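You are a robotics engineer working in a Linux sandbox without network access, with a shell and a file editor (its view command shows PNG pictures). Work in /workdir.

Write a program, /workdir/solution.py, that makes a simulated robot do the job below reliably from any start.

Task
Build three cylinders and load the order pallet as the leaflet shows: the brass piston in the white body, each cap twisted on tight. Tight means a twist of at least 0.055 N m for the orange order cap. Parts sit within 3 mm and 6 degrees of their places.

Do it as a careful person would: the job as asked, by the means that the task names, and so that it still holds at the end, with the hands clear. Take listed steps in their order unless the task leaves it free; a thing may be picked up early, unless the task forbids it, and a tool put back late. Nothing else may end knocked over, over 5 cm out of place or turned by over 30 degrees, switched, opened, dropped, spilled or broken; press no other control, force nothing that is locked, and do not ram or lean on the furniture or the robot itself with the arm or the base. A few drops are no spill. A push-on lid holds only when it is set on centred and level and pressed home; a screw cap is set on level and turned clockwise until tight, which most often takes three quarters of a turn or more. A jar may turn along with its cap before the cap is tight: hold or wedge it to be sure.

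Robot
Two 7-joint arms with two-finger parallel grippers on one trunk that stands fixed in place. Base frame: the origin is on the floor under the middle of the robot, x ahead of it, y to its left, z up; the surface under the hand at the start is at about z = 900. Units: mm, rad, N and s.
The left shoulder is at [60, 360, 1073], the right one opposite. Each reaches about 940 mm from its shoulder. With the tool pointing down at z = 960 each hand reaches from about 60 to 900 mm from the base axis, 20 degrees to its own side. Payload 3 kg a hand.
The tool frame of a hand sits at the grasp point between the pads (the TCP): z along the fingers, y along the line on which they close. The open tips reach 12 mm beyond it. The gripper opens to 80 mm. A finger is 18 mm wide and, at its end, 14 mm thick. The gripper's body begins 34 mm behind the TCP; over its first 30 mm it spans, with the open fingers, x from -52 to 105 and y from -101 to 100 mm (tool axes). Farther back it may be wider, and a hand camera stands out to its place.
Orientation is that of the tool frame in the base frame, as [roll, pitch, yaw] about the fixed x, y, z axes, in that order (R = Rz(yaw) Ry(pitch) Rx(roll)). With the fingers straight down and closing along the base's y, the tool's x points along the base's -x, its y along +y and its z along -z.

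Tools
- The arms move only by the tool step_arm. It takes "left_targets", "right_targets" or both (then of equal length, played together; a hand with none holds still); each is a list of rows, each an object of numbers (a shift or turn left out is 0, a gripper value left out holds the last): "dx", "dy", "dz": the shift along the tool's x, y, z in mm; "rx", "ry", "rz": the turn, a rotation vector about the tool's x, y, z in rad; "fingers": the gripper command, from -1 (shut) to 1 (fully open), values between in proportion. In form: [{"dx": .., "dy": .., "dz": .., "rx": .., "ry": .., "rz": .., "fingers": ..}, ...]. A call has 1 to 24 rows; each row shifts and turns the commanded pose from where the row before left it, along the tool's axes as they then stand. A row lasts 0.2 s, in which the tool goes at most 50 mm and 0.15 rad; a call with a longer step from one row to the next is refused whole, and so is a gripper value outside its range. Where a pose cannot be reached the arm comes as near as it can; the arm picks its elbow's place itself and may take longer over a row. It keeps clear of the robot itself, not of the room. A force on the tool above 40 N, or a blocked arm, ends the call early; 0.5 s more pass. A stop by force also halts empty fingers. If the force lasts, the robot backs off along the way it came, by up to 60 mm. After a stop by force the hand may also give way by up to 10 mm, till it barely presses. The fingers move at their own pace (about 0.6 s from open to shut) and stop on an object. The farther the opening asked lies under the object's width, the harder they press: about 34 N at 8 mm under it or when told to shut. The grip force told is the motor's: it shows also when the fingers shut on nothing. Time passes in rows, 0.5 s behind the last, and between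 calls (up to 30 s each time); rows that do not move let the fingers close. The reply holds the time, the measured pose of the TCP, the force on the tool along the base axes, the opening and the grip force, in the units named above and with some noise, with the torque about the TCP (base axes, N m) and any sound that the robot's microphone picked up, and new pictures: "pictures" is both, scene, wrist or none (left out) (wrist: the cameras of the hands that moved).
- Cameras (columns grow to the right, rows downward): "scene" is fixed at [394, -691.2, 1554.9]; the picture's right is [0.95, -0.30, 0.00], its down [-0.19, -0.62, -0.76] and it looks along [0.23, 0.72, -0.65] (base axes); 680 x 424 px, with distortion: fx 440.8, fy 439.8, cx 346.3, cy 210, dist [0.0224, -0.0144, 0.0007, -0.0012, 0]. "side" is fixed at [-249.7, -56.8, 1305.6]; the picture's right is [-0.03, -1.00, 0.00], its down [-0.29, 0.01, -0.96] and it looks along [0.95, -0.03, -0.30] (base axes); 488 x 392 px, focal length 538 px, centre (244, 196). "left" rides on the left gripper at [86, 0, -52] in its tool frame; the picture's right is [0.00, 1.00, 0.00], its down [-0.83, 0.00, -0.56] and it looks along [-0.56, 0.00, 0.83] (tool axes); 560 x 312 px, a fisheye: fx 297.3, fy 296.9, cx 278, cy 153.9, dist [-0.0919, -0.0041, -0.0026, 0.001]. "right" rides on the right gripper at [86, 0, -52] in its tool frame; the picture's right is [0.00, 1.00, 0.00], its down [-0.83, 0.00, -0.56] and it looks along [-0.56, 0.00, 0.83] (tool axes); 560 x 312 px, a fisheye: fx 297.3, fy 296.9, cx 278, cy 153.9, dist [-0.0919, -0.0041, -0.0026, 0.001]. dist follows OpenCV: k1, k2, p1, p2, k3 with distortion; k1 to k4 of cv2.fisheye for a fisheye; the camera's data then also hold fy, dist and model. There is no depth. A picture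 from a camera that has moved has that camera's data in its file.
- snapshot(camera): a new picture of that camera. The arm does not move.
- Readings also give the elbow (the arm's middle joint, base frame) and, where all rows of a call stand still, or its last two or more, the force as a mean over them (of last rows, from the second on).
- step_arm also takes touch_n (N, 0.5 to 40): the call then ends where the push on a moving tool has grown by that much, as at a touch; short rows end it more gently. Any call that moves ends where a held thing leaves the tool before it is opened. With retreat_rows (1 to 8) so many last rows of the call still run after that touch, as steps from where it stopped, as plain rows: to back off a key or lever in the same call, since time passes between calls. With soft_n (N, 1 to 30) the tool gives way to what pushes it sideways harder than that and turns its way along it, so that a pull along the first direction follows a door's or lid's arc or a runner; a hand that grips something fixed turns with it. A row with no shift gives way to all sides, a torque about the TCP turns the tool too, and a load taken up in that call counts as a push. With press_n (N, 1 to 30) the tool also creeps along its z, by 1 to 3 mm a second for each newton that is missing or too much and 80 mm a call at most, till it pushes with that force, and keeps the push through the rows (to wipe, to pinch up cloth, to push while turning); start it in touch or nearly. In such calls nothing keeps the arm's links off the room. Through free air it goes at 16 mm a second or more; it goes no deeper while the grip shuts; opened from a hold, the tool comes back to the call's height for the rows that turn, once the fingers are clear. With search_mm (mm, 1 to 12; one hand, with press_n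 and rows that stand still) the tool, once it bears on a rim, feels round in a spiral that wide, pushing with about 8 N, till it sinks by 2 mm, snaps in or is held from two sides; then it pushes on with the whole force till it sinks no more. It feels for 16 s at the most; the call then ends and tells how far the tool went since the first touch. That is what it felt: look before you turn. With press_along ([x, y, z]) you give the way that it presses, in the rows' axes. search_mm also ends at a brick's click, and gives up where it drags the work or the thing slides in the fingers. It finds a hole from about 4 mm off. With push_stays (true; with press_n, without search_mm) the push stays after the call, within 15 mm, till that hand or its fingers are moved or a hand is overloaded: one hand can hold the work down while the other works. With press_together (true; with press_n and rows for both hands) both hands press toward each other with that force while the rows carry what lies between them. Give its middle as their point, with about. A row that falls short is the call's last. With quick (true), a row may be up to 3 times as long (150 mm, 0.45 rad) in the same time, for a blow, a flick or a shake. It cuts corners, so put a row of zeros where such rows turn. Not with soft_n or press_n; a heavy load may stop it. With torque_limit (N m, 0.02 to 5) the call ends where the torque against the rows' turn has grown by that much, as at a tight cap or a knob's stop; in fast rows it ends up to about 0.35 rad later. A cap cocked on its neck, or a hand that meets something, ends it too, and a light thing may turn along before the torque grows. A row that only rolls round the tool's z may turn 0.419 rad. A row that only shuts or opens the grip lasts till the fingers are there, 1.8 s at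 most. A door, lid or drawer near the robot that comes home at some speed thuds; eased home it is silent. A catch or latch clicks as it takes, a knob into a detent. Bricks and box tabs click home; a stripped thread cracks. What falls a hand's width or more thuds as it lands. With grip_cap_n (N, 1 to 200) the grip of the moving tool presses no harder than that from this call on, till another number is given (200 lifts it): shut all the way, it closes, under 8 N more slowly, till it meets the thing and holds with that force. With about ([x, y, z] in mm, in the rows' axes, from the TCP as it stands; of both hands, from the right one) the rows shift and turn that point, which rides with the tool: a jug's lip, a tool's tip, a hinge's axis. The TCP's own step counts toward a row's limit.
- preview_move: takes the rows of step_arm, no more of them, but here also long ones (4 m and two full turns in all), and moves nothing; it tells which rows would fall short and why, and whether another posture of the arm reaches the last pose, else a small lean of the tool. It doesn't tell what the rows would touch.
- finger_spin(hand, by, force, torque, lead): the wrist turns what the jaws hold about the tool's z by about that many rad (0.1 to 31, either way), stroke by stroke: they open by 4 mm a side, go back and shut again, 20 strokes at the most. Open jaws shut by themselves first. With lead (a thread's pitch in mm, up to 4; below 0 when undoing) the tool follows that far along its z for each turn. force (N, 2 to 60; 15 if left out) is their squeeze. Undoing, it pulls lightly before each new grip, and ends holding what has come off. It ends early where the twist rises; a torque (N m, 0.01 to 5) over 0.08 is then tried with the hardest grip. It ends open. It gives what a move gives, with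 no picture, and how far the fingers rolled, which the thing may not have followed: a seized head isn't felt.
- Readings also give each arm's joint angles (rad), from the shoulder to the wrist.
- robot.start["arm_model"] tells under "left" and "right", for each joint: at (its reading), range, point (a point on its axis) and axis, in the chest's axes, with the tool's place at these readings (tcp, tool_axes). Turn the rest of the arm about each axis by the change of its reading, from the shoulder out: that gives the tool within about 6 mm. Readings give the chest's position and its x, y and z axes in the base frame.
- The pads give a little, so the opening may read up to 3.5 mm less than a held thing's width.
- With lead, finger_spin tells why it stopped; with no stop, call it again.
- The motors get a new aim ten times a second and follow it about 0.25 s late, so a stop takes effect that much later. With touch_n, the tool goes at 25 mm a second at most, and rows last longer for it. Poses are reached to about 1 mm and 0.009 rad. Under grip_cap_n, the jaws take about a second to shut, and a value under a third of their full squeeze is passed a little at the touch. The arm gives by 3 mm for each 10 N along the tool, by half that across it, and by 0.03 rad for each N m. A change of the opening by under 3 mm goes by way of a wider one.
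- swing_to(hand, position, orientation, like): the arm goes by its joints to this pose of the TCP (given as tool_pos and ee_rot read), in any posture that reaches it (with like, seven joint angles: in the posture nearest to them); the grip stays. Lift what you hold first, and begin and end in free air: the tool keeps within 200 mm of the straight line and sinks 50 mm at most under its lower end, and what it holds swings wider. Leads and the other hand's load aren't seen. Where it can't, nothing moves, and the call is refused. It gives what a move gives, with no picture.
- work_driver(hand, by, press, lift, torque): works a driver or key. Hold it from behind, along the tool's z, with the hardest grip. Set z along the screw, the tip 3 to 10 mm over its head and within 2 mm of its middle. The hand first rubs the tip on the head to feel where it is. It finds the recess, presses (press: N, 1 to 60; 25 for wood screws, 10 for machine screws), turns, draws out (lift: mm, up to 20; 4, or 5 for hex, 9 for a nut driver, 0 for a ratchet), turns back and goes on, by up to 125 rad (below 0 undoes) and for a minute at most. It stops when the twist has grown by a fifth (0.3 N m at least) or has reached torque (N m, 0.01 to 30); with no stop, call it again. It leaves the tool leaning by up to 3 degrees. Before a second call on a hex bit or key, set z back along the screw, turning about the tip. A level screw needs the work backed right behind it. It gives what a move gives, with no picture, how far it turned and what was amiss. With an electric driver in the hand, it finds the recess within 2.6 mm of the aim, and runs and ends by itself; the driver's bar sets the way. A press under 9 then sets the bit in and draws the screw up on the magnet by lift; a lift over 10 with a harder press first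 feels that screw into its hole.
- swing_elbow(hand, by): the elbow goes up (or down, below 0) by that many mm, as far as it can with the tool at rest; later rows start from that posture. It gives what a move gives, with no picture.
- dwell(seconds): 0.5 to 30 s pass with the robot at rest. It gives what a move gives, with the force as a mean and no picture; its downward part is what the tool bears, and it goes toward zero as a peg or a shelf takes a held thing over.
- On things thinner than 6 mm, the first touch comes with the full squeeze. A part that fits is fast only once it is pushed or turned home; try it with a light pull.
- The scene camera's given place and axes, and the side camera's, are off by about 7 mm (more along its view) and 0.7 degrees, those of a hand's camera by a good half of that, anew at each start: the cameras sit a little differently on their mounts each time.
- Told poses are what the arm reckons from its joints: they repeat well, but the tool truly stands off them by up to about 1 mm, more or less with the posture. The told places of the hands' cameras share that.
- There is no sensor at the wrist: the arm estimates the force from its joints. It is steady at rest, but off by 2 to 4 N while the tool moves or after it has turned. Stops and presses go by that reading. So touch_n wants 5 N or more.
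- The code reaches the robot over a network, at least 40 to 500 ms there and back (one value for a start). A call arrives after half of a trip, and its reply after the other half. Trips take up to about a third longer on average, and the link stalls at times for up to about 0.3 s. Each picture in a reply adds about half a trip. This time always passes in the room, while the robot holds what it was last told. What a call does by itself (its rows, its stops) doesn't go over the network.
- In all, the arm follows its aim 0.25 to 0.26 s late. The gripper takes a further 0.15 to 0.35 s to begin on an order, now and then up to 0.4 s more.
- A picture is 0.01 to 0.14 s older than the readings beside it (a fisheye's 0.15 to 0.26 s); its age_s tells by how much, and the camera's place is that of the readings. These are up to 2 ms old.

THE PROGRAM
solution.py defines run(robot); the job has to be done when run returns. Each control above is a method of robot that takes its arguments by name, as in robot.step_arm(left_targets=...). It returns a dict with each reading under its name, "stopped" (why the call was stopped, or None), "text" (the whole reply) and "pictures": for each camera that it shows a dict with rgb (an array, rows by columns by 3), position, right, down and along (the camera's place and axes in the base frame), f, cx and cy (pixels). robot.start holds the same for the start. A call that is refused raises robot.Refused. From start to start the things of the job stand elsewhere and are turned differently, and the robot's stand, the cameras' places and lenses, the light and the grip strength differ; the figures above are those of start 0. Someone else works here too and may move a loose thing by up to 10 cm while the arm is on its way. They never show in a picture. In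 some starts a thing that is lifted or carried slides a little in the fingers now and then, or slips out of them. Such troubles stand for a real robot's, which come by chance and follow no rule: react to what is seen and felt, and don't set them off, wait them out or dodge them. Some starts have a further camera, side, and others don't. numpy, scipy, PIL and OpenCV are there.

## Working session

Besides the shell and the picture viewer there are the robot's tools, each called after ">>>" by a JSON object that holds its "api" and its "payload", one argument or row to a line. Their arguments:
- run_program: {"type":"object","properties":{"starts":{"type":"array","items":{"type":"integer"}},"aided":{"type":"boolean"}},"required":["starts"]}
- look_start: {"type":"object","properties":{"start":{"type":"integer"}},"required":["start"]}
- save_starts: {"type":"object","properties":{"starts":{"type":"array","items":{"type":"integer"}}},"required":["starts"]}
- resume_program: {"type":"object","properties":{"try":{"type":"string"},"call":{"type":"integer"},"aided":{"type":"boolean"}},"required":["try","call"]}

Start 0 reads:
clock: 0.0
left_tool_pos: [542.9, 330.3, 1237.9]
left_ee_rot: [3.142, 0.0, -3.141]
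left_contact_force: [0.0, 0.0, 0.0]
left_ft_torque: [0.0, 0.0, 0.0]
left_gripper_width: 80.1
left_grip_force: 0.1
left_joint angles: [-0.021, -0.239, 0.072, 1.906, 0.017, 1.475, 0.047]
left_elbow: [64.9, 353.9, 1399.9]
right_tool_pos: [504.4, -162.2, 1238.2]
right_ee_rot: [3.141, 0.0, -3.141]
right_contact_force: [0.0, 0.0, 0.0]
right_ft_torque: [0.0, 0.0, 0.0]
right_gripper_width: 80.1
right_grip_force: 0.1
right_joint angles: [0.257, -0.232, 0.143, 1.895, 0.031, 1.477, 0.391]
right_elbow: [62.9, -347.1, 1399.0]
chest position: [0.1, 0.0, 1073.0]
chest axes: [[1.0, -0.0002, 0.0], [0.0002, 1.0, 0.0], [0.0, 0.0, 1.0]]
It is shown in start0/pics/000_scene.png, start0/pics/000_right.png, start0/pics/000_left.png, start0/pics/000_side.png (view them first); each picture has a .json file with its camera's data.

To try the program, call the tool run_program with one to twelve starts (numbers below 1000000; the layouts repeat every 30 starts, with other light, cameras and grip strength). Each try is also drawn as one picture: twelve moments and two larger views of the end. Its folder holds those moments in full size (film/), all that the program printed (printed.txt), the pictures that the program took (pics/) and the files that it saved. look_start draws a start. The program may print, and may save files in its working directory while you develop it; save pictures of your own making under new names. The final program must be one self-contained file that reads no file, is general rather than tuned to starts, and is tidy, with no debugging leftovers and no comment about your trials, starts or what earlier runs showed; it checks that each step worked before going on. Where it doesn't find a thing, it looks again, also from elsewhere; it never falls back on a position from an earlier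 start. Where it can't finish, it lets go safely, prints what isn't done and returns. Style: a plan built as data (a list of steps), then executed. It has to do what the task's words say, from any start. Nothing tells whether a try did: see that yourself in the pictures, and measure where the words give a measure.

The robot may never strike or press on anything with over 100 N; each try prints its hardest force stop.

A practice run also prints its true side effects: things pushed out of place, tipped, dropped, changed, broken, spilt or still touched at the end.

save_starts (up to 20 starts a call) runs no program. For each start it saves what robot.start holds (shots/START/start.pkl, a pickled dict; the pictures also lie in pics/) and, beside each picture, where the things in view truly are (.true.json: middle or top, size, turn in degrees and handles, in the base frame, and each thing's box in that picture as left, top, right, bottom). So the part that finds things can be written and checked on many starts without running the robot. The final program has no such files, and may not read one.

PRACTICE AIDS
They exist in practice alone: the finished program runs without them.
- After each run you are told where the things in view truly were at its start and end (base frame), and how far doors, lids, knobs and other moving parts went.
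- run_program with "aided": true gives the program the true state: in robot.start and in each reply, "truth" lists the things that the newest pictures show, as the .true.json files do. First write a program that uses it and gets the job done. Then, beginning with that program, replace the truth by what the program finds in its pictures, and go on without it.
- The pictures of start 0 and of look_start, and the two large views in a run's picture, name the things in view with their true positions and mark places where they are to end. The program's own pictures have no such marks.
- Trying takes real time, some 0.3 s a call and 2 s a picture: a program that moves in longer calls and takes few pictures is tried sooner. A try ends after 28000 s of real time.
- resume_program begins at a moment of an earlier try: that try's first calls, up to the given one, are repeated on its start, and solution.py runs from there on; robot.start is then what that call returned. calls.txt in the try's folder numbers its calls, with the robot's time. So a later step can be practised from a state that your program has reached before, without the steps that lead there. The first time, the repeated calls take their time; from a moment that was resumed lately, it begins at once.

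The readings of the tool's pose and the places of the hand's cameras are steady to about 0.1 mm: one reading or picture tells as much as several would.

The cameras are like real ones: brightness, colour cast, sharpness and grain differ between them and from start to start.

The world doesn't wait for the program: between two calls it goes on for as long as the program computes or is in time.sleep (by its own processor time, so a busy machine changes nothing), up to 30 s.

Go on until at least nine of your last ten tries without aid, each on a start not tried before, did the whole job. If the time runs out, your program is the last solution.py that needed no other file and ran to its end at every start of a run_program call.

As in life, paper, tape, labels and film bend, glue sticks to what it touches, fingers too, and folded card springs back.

```bash
cd /workdir; ls -laR . | head -100; cat start0/pics/*.json; nproc; free -g; python3 -V
```

```text
.:
total 16
drwxr-xr-x  4 agent agent 4096 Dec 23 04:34 .
drwxr-xr-x 22 root  root  4096 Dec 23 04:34 ..
drwxr-xr-x  2 agent agent 4096 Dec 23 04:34 pics
drwxr-xr-x  3 agent agent 4096 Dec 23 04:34 start0

./pics:
total 8
drwxr-xr-x 2 agent agent 4096 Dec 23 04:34 .
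drwxr-xr-x 4 agent agent 4096 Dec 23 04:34 ..

./start0:
total 12
drwxr-xr-x 3 agent agent 4096 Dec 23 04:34 .
drwxr-xr-x 4 agent agent 4096 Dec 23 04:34 ..
drwxr-xr-x 2 agent agent 4096 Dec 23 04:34 pics

./start0/pics:
total 1160
drwxr-xr-x 2 agent agent   4096 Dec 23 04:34 .
drwxr-xr-x 3 agent agent   4096 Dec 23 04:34 ..
-rw-r--r-- 1 agent agent    268 Jan  1  1970 000_left.json
-rw-r--r-- 1 agent agent 233712 Jan  1  1970 000_left.png
-rw-r--r-- 1 agent agent    271 Jan  1  1970 000_right.json
-rw-r--r-- 1 agent agent 236592 Jan  1  1970 000_right.png
-rw-r--r-- 1 agent agent    275 Jan  1  1970 000_scene.json
-rw-r--r-- 1 agent agent 356837 Jan  1  1970 000_scene.png
-rw-r--r-- 1 agent agent    196 Jan  1  1970 000_side.json
-rw-r--r-- 1 agent agent 327587 Jan  1  1970 000_side.png
{"position": [455.0, 331.1, 1288.8], "right": [0.0002, 1.0, 0.0017], "down": [0.8265, -0.0012, 0.563], "along": [0.563, 0.0013, -0.8265], "f": 297.3, "cx": 278.0, "cy": 153.9, "fy": 296.9, "dist": [-0.0919, -0.0041, -0.0026, 0.001], "model": "fisheye", "age_s": 0.255}{"position": [418.9, -162.1, 1290.3], "right": [-0.0007, 1.0, 0.0009], "down": [0.8267, 0.0001, 0.5625], "along": [0.5625, 0.0011, -0.8268], "f": 297.3, "cx": 278.0, "cy": 153.9, "fy": 296.9, "dist": [-0.0919, -0.0041, -0.0026, 0.001], "model": "fisheye", "age_s": 0.241}{"position": [394.0, -691.2, 1554.9], "right": [0.9548, -0.2974, 0.0], "down": [-0.1935, -0.6213, -0.7593], "along": [0.2258, 0.725, -0.6507], "f": 440.8, "cx": 346.3, "cy": 210.0, "fy": 439.8, "dist": [0.0224, -0.0144, 0.0007, -0.0012, 0], "model": "radial", "age_s": 0.024}{"position": [-249.7, -56.8, 1305.6], "right": [-0.0321, -0.9995, 0.0], "down": [-0.295, 0.0095, -0.9555], "along": [0.955, -0.0307, -0.2951], "f": 538.5, "cx": 244.0, "cy": 196.0, "age_s":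 0.029}2
               total        used        free      shared  buff/cache   available
Mem:               3           0           3           0           0           3
Swap:              0           0           0
Python 3.13.15
```

View /workdir/start0/pics/000_scene.png

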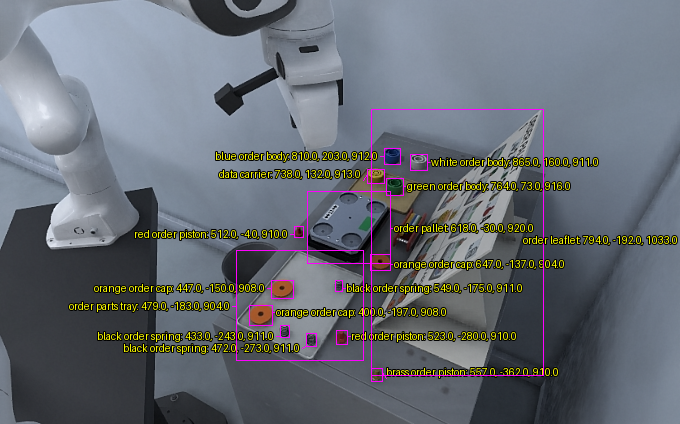

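View /workdir/start0/pics/000_right.png

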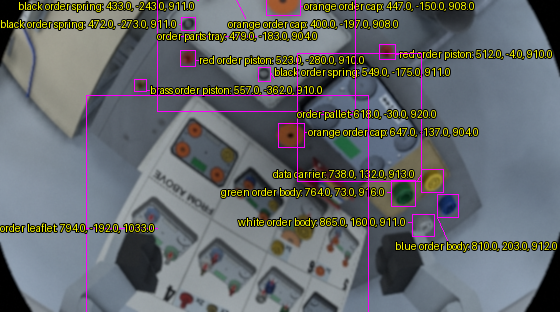

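View /workdir/start0/pics/000_left.png

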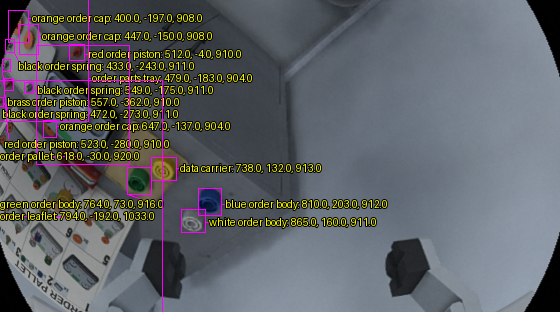

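View /workdir/start0/pics/000_side.png

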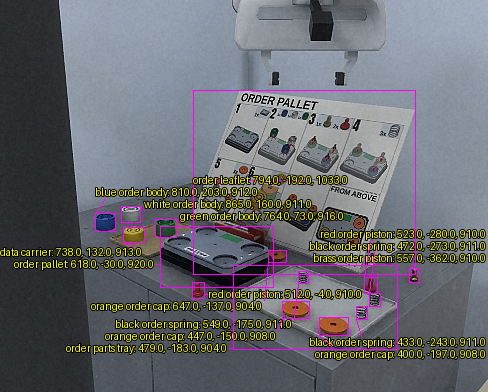

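>>> {"api": "save_starts", "payload": {
  "starts": [0,1,2,3,4,5,6,7,8,9,10,11,12,13,14,15,16,17,18,19]
}}

```text
shots/0: start.pkl, pics/000_scene.true.json, pics/000_right.true.json, pics/000_left.true.json, pics/000_side.true.json
shots/1: start.pkl, pics/000_scene.true.json, pics/000_right.true.json, pics/000_left.true.json, pics/000_side.true.json
shots/2: start.pkl, pics/000_scene.true.json, pics/000_right.true.json, pics/000_left.true.json, pics/000_side.true.json
shots/3: start.pkl, pics/000_scene.true.json, pics/000_right.true.json, pics/000_left.true.json, pics/000_side.true.json
shots/4: start.pkl, pics/000_scene.true.json, pics/000_right.true.json, pics/000_left.true.json, pics/000_side.true.json
shots/5: start.pkl, pics/000_scene.true.json, pics/000_right.true.json, pics/000_left.true.json, pics/000_side.true.json
shots/6: start.pkl, pics/000_scene.true.json, pics/000_right.true.json, pics/000_left.true.json, pics/000_side.true.json
shots/7: start.pkl, pics/000_scene.true.json, pics/000_right.true.json, pics/000_left.true.json, pics/000_side.true.json
shots/8: start.pkl, pics/000_scene.true.json, pics/000_right.true.json, pics/000_left.true.json, pics/000_side.true.json
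shots/9: start.pkl, pics/000_scene.true.json, pics/000_right.true.json, pics/000_left.true.json, pics/000_side.true.json
shots/10: start.pkl, pics/000_scene.true.json, pics/000_right.true.json, pics/000_left.true.json, pics/000_side.true.json
shots/11: start.pkl, pics/000_scene.true.json, pics/000_right.true.json, pics/000_left.true.json, pics/000_side.true.json
shots/12: start.pkl, pics/000_scene.true.json, pics/000_right.true.json, pics/000_left.true.json, pics/000_side.true.json
shots/13: start.pkl, pics/000_scene.true.json, pics/000_right.true.json, pics/000_left.true.json, pics/000_side.true.json
shots/14: start.pkl, pics/000_scene.true.json, pics/000_right.true.json, pics/000_left.true.json, pics/000_side.true.json
shots/15: start.pkl, pics/000_scene.true.json, pics/000_right.true.json, pics/000_left.true.json, pics/000_side.true.json
shots/16: start.pkl, pics/000_scene.true.json, pics/000_right.true.json, pics/000_left.true.json, pics/000_side.true.json
shots/17: start.pkl, pics/000_scene.true.json, pics/000_right.true.json, pics/000_left.true.json, pics/000_side.true.json
shots/18: start.pkl, pics/000_scene.true.json, pics/000_right.true.json, pics/000_left.true.json, pics/000_side.true.json
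shots/19: start.pkl, pics/000_scene.true.json, pics/000_right.true.json, pics/000_left.true.json, pics/000_side.true.json
```

```bash
cd /workdir; ls -R shots | head -40; cat shots/0/pics/*scene.true.json; pip list 2>/dev/null
```

```text
shots:
0
1
10
11
12
13
14
15
16
17
18
19
2
3
4
5
6
7
8
9

shots/0:
pics
start.pkl

shots/0/pics:
000_left.json
000_left.png
000_left.true.json
000_right.json
000_right.png
000_right.true.json
000_scene.json
000_scene.png
000_scene.true.json
000_side.json
000_side.png
000_side.true.json

{"time_s": 0.0, "things": [{"name": "green order body", "centre": [764.0, 73.0, 916.0], "size": [40.0, 40.0, 25.0], "yaw": 47.0, "tilt": 0, "foot_top_z": [904.0, 929.0], "box": [386, 178, 403, 195]}, {"name": "red order piston", "centre": [512.0, -4.0, 910.0], "size": [20.0, 20.0, 21.0], "yaw": -92.0, "tilt": 0, "foot_top_z": [900.0, 921.0], "box": [294, 226, 303, 237]}, {"name": "black order spring", "centre": [433.0, -243.0, 911.0], "size": [15.0, 15.0, 14.0], "yaw": -142.0, "tilt": 0, "foot_top_z": [904.0, 918.0], "box": [280, 325, 289, 337]}, {"name": "white order body", "centre": [865.0, 160.0, 911.0], "size": [40.0, 40.0, 22.0], "yaw": 42.0, "tilt": 0, "foot_top_z": [900.0, 922.0], "box": [410, 154, 427, 170]}, {"name": "brass order piston", "centre": [557.0, -362.0, 910.0], "size": [16.0, 16.0, 21.0], "yaw": 174.0, "tilt": 0, "foot_top_z": [900.0, 921.0], "box": [371, 368, 382, 381]}, {"name": "black order spring", "centre": [472.0, -273.0, 911.0], "size": [15.0, 15.0, 14.0], "yaw": 51.0, "tilt": 0, "foot_top_z": [904.0, 918.0], "box": [306, 333, 316, 346]}, {"name": "blue order body", "centre": [810.0, 203.0, 912.0], "size": [40.0, 40.0, 25.0], "yaw": -99.0, "tilt": 0, "foot_top_z": [900.0, 925.0], "box": [384, 148, 400, 164]}, {"name": "red order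 piston", "centre": [523.0, -280.0, 910.0], "size": [20.0, 20.0, 21.0], "yaw": 92.0, "tilt": 0, "foot_top_z": [900.0, 921.0], "box": [336, 330, 347, 344]}, {"name": "black order spring", "centre": [549.0, -175.0, 911.0], "size": [15.0, 15.0, 14.0], "yaw": -14.0, "tilt": 0, "foot_top_z": [904.0, 918.0], "box": [335, 280, 342, 291]}, {"name": "data carrier", "centre": [738.0, 132.0, 913.0], "size": [40.0, 40.0, 18.0], "yaw": -135.0, "tilt": 0, "foot_top_z": [904.0, 922.0], "box": [367, 169, 384, 183]}, {"name": "orange order cap", "centre": [647.0, -137.0, 904.0], "size": [40.0, 40.0, 8.0], "yaw": -141.0, "tilt": 0, "foot_top_z": [900.0, 908.0], "box": [370, 254, 390, 270]}, {"name": "orange order cap", "centre": [447.0, -150.0, 908.0], "size": [40.0, 40.0, 8.0], "yaw": 45.0, "tilt": 0, "foot_top_z": [904.0, 912.0], "box": [271, 280, 293, 298]}, {"name": "orange order cap", "centre": [400.0, -197.0, 908.0], "size": [40.0, 40.0, 8.0], "yaw": 45.0, "tilt": 0, "foot_top_z": [904.0, 912.0], "box": [249, 305, 272, 325]}, {"name": "order parts tray", "centre": [479.0, -183.0, 904.0], "size": [200.0, 156.0, 9.0], "yaw": -135.0, "tilt": 0, "foot_top_z": [900.0, 909.0], "box": [236, 250, 363, 360]}, {"name": "order pallet", "centre": [618.0, -30.0, 920.0], "size": [122.0, 176.0, 41.0], "yaw": 135.0, "tilt": 0, "foot_top_z": [900.0, 941.0], "box": [307, 191, 390, 263]}, {"name": "order leaflet", "centre": [794.0, -192.0, 1033.0], "size": [420.0, 193.0, 265.0], "yaw": -135.0, "tilt": 0, "foot_top_z": [900.0, 1165.0], "box": [371, 109, 543, 375]}]}
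```

>>> {"api": "save_starts", "payload": {
  "starts": [20,21,22,23,24,25,26,27,28,29]
}}

```text
shots/20: start.pkl, pics/000_scene.true.json, pics/000_right.true.json, pics/000_left.true.json, pics/000_side.true.json
shots/21: start.pkl, pics/000_scene.true.json, pics/000_right.true.json, pics/000_left.true.json, pics/000_side.true.json
shots/22: start.pkl, pics/000_scene.true.json, pics/000_right.true.json, pics/000_left.true.json, pics/000_side.true.json
shots/23: start.pkl, pics/000_scene.true.json, pics/000_right.true.json, pics/000_left.true.json, pics/000_side.true.json
shots/24: start.pkl, pics/000_scene.true.json, pics/000_right.true.json, pics/000_left.true.json, pics/000_side.true.json
shots/25: start.pkl, pics/000_scene.true.json, pics/000_right.true.json, pics/000_left.true.json, pics/000_side.true.json
shots/26: start.pkl, pics/000_scene.true.json, pics/000_right.true.json, pics/000_left.true.json, pics/000_side.true.json
shots/27: start.pkl, pics/000_scene.true.json, pics/000_right.true.json, pics/000_left.true.json, pics/000_side.true.json
shots/28: start.pkl, pics/000_scene.true.json, pics/000_right.true.json, pics/000_left.true.json, pics/000_side.true.json
shots/29: start.pkl, pics/000_scene.true.json, pics/000_right.true.json, pics/000_left.true.json, pics/000_side.true.json
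```

```bash
cd /workdir; python3 -c "
import cv2,numpy,scipy,PIL;print(cv2.__version__,numpy.__version__,scipy.__version__)
import pickle
d=pickle.load(open('shots/0/start.pkl','rb'))
for k,v in d.items():
    if k!='pictures': print(k,v)
for k,v in d['pictures'].items(): print(k,{a:(b if a!='rgb' else b.shape) for a,b in v.items()})
im=cv2.imread('shots/0/pics/000_side.png')
cv2.imwrite('/tmp/a.png',cv2.resize(im[70:370,70:440],None,fx=4,fy=4,interpolation=cv2.INTER_CUBIC))
im=cv2.imread('shots/0/pics/000_right.png')
cv2.imwrite('/tmp/b.png',cv2.resize(im[::-1,::-1],None,fx=3,fy=3,interpolation=cv2.INTER_CUBIC))
"; which gcc g++ cc; python3 -c "import torch"; python3 -c "import matplotlib"; python3 -c "import sklearn"; python3 -c "import numba"
```

```text
4.12.0 2.3.5 1.16.1
stopped None
text clock: 0.0
left_tool_pos: [542.9, 330.3, 1237.9]
left_ee_rot: [3.142, 0.0, -3.141]
left_contact_force: [0.0, 0.0, 0.0]
left_ft_torque: [0.0, 0.0, 0.0]
left_gripper_width: 80.1
left_grip_force: 0.1
left_joint angles: [-0.021, -0.239, 0.072, 1.906, 0.017, 1.475, 0.047]
left_elbow: [64.9, 353.9, 1399.9]
right_tool_pos: [504.4, -162.2, 1238.2]
right_ee_rot: [3.141, 0.0, -3.141]
right_contact_force: [0.0, 0.0, 0.0]
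right_ft_torque: [0.0, 0.0, 0.0]
right_gripper_width: 80.1
right_grip_force: 0.1
right_joint angles: [0.257, -0.232, 0.143, 1.895, 0.031, 1.477, 0.391]
right_elbow: [62.9, -347.1, 1399.0]
chest position: [0.1, 0.0, 1073.0]
chest axes: [[1.0, -0.0002, 0.0], [0.0002, 1.0, 0.0], [0.0, 0.0, 1.0]]
clock 0.0
left_tool_pos [542.9, 330.3, 1237.9]
left_ee_rot [3.142, 0.0, -3.141]
left_contact_force [0.0, 0.0, 0.0]
left_ft_torque [0.0, 0.0, 0.0]
left_gripper_width 80.1
left_grip_force 0.1
left_joint angles [-0.021, -0.239, 0.072, 1.906, 0.017, 1.475, 0.047]
left_elbow [64.9, 353.9, 1399.9]
right_tool_pos [504.4, -162.2, 1238.2]
right_ee_rot [3.141, 0.0, -3.141]
right_contact_force [0.0, 0.0, 0.0]
right_ft_torque [0.0, 0.0, 0.0]
right_gripper_width 80.1
right_grip_force 0.1
right_joint angles [0.257, -0.232, 0.143, 1.895, 0.031, 1.477, 0.391]
right_elbow [62.9, -347.1, 1399.0]
chest position [0.1, 0.0, 1073.0]
chest axes [[1.0, -0.0002, 0.0], [0.0002, 1.0, 0.0], [0.0, 0.0, 1.0]]
arm_model {'left': {'at': [-0.02147, -0.23946, 0.07208, 1.90555, 0.0171, 1.47411, 0.04625], 'range': [[-2.86234, 2.86234], [-1.72788, 1.72788], [-2.86234, 2.86234], [0.10472, 3.03687], [-2.86234, 2.86234], [-0.57596, 3.12414], [-3.64774, 2.07694]], 'point': [[60.0, 360.0, 0.0], [60.0, 360.0, 0.0], [-14.9, 358.4, 307.0], [65.1, 354.2, 326.5], [454.7, 334.5, 371.8], [454.7, 334.5, 371.8], [542.7, 330.4, 264.9]], 'axis': [[0.0, 0.0, -1.0], [-0.0215, 0.9998, 0.0], [0.2372, 0.0051, -0.9715], [0.0484, 0.9987, 0.0171], [-0.9943, 0.0466, 0.0958], [0.0468, 0.9989, 0.0], [-0.0008, 0.0, 1.0]], 'slides': [False, False, False, False, False, False, False], 'tcp': [542.8, 330.4, 164.9], 'tool_axes': [[-1.0, 0.0005, -0.0008], [0.0005, 1.0, 0.0], [0.0008, 0.0, -1.0]]}, 'right': {'at': [0.25621, -0.23283, 0.14224, 1.89595, 0.03211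, 1.47637, 0.39113], 'range': [[-2.86234, 2.86234], [-1.72788, 1.72788], [-2.86234, 2.86234], [0.10472, 3.03687], [-2.86234, 2.86234], [-0.57596, 3.12414], [-3.64774, 2.07694]], 'point': [[60.0, -360.0, 0.0], [60.0, -360.0, 0.0], [-10.5, -378.5, 307.5], [63.4, -347.0, 326.3], [422.9, -195.6, 372.2], [422.9, -195.6, 372.2], [504.2, -162.1, 265.2]], 'axis': [[0.0, 0.0, 1.0], [-0.2535, 0.9673, 0.0], [-0.2232, -0.0585, 0.973], [-0.3844, 0.9226, -0.0327], [0.9202, 0.38, -0.0943], [-0.3818, 0.9243, -0.0007], [0.0001, -0.0007, -1.0]], 'slides': [False, False, False, False, False, False, False], 'tcp': [504.2, -162.2, 165.2], 'tool_axes': [[-1.0, -0.0005, -0.0001], [-0.0005, 1.0, -0.0007], [0.0001, -0.0007, -1.0]]}}
scene {'position': array([ 394. , -691.2, 1554.9]), 'right': array([ 0.9548, -0.2974,  0.    ]), 'down': array([-0.1935, -0.6213, -0.7593]), 'along': array([ 0.2258,  0.725 , -0.6507]), 'f': 440.8, 'cx': 346.3, 'cy': 210.0, 'fy': 439.8, 'dist': array([ 0.0224, -0.0144,  0.0007, -0.0012,  0.    ]), 'model': 'radial', 'age_s': 0.024, 'rgb': (424, 680, 3)}
right {'position': array([ 418.9, -162.1, 1290.3]), 'right': array([-7.e-04,  1.e+00,  9.e-04]), 'down': array([8.267e-01, 1.000e-04, 5.625e-01]), 'along': array([ 0.5625,  0.0011, -0.8268]), 'f': 297.3, 'cx': 278.0, 'cy': 153.9, 'fy': 296.9, 'dist': array([-0.0919, -0.0041, -0.0026,  0.001 ]), 'model': 'fisheye', 'age_s': 0.241, 'rgb': (312, 560, 3)}
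left {'position': array([ 455. ,  331.1, 1288.8]), 'right': array([2.0e-04, 1.0e+00, 1.7e-03]), 'down': array([ 0.8265, -0.0012,  0.563 ]), 'along': array([ 0.563 ,  0.0013, -0.8265]), 'f': 297.3, 'cx': 278.0, 'cy': 153.9, 'fy': 296.9, 'dist': array([-0.0919, -0.0041, -0.0026,  0.001 ]), 'model': 'fisheye', 'age_s': 0.255, 'rgb': (312, 560, 3)}
side {'position': array([-249.7,  -56.8, 1305.6]), 'right': array([-0.0321, -0.9995,  0.    ]), 'down': array([-0.295 ,  0.0095, -0.9555]), 'along': array([ 0.955 , -0.0307, -0.2951]), 'f': 538.5, 'cx': 244.0, 'cy': 196.0, 'age_s': 0.029, 'rgb': (392, 488, 3)}which: no gcc in (/usr/local/sbin:/usr/local/bin:/usr/sbin:/usr/bin:/sbin:/bin)
which: no g++ in (/usr/local/sbin:/usr/local/bin:/usr/sbin:/usr/bin:/sbin:/bin)
which: no cc in (/usr/local/sbin:/usr/local/bin:/usr/sbin:/usr/bin:/sbin:/bin)
Traceback (most recent call last):
  File "<string>", line 1, in <module>
    import torch
ModuleNotFoundError: No module named 'torch'
Traceback (most recent call last):
  File "<string>", line 1, in <module>
    import matplotlib
ModuleNotFoundError: No module named 'matplotlib'
Traceback (most recent call last):
  File "<string>", line 1, in <module>
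    import sklearn
ModuleNotFoundError: No module named 'sklearn'
Traceback (most recent call last):
  File "<string>", line 1, in <module>
    import numba
ModuleNotFoundError: No module named 'numba'
```

View /tmp/a.png

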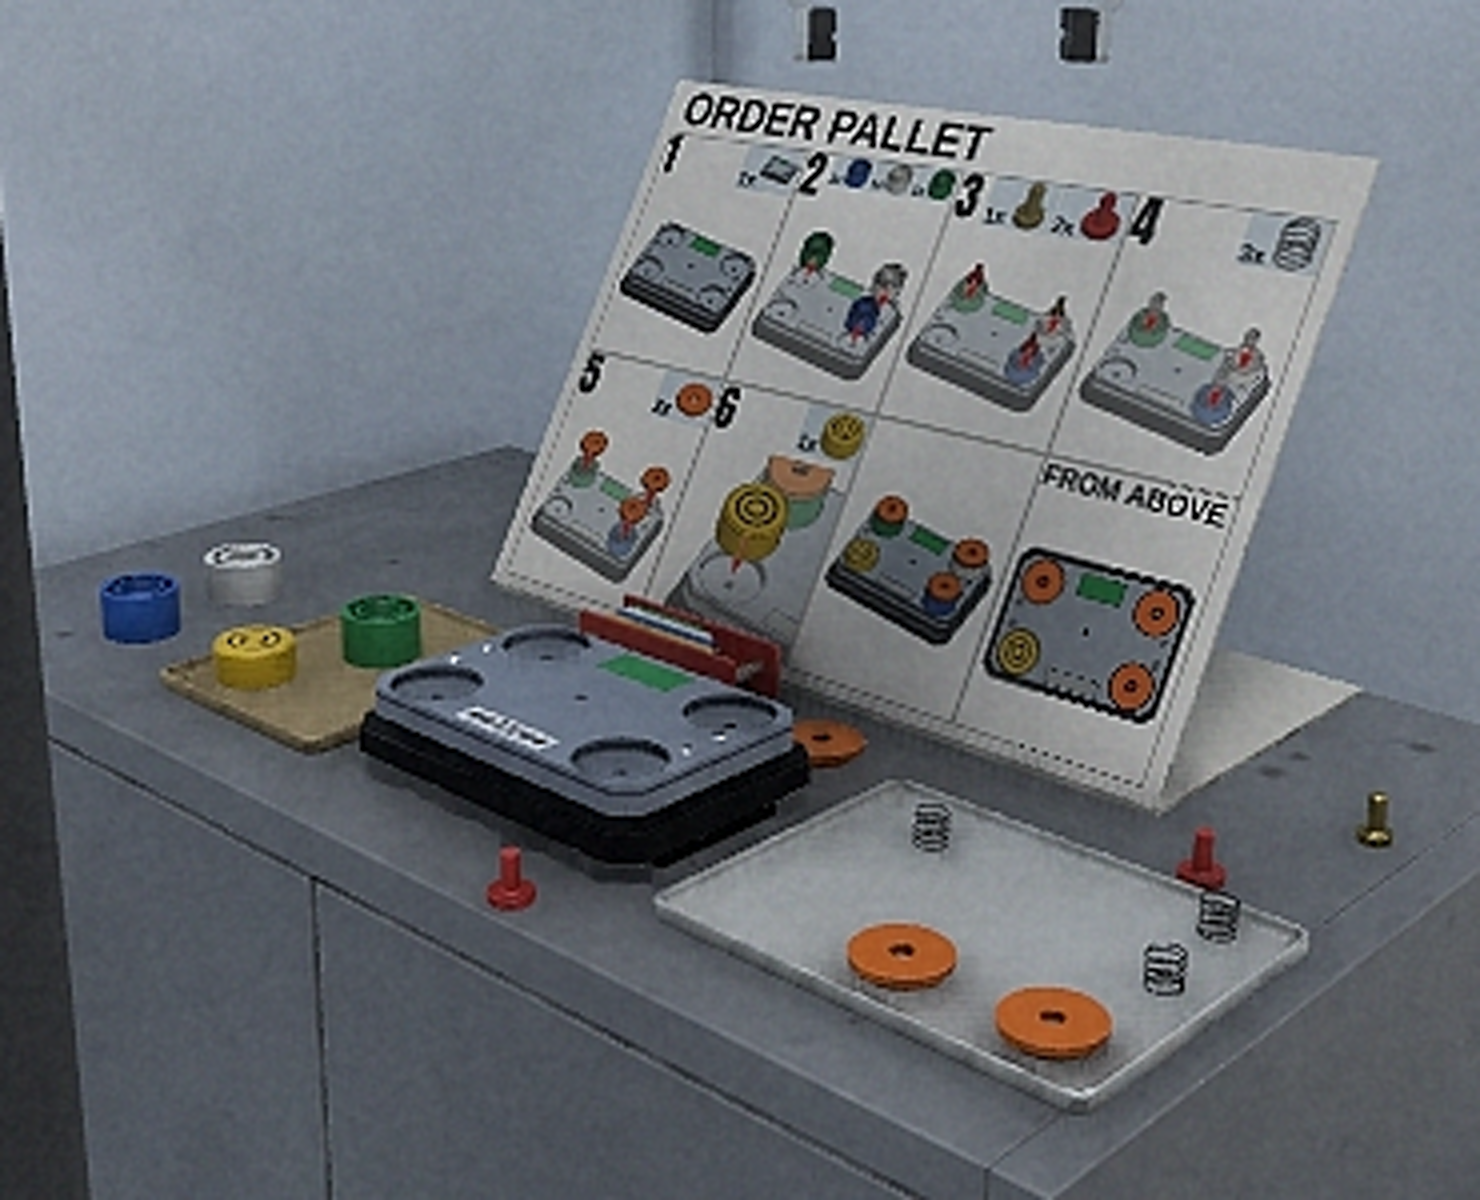

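View /tmp/b.png

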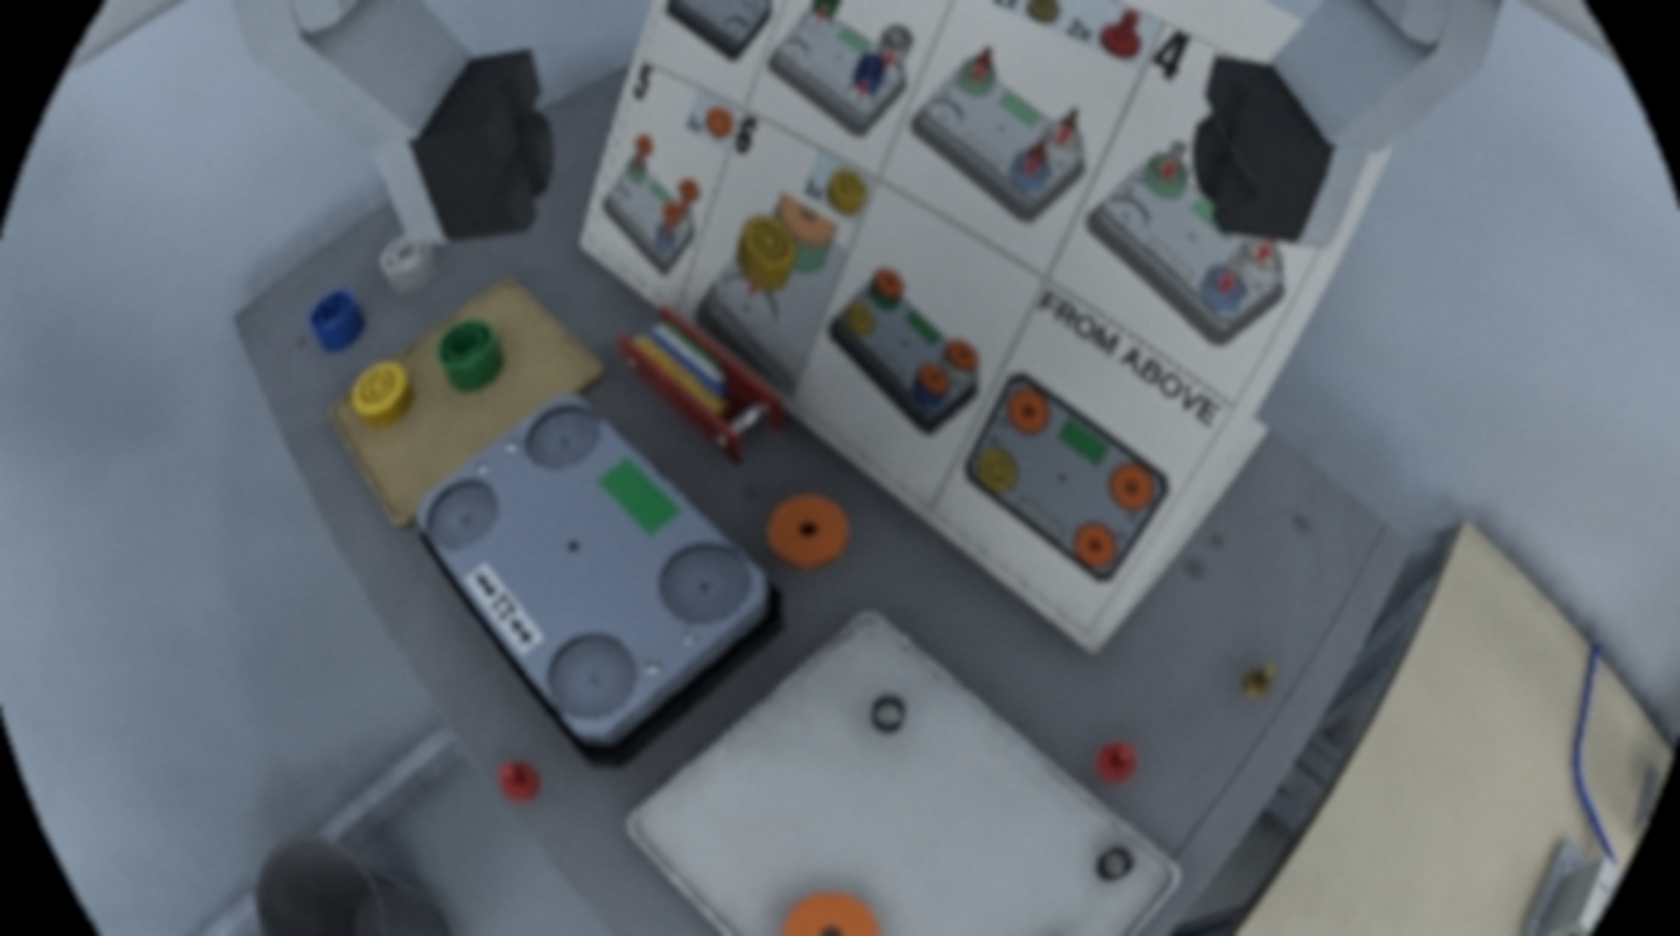

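```bash
cd /workdir; mkdir -p tools; cat > tools/mont.py <<'E'
import cv2,sys,numpy as np,os
def mont(ims,cols,size=None):
    if size: ims=[cv2.resize(i,size,interpolation=cv2.INTER_CUBIC) for i in ims]
    h=max(i.shape[0] for i in ims);w=max(i.shape[1] for i in ims)
    rows=(len(ims)+cols-1)//cols
    M=np.zeros((rows*h,cols*w,3),np.uint8)
    for k,i in enumerate(ims):
        M[k//cols*h:k//cols*h+i.shape[0],k%cols*w:k%cols*w+i.shape[1]]=i
    return M
def lab(i,t):
    i=np.ascontiguousarray(i); cv2.putText(i,str(t),(4,16),0,0.55,(0,255,255),1,cv2.LINE_AA); return i
E
python3 -c "
import sys;sys.path.insert(0,'tools')
from mont import *
for b in range(3):
    ims=[lab(cv2.imread(f'shots/{s}/pics/000_scene.png'),s) for s in range(b*10,b*10+10)]
    cv2.imwrite(f'/tmp/m{b}.png',mont(ims,3))
"
```

```text
(no output)
```

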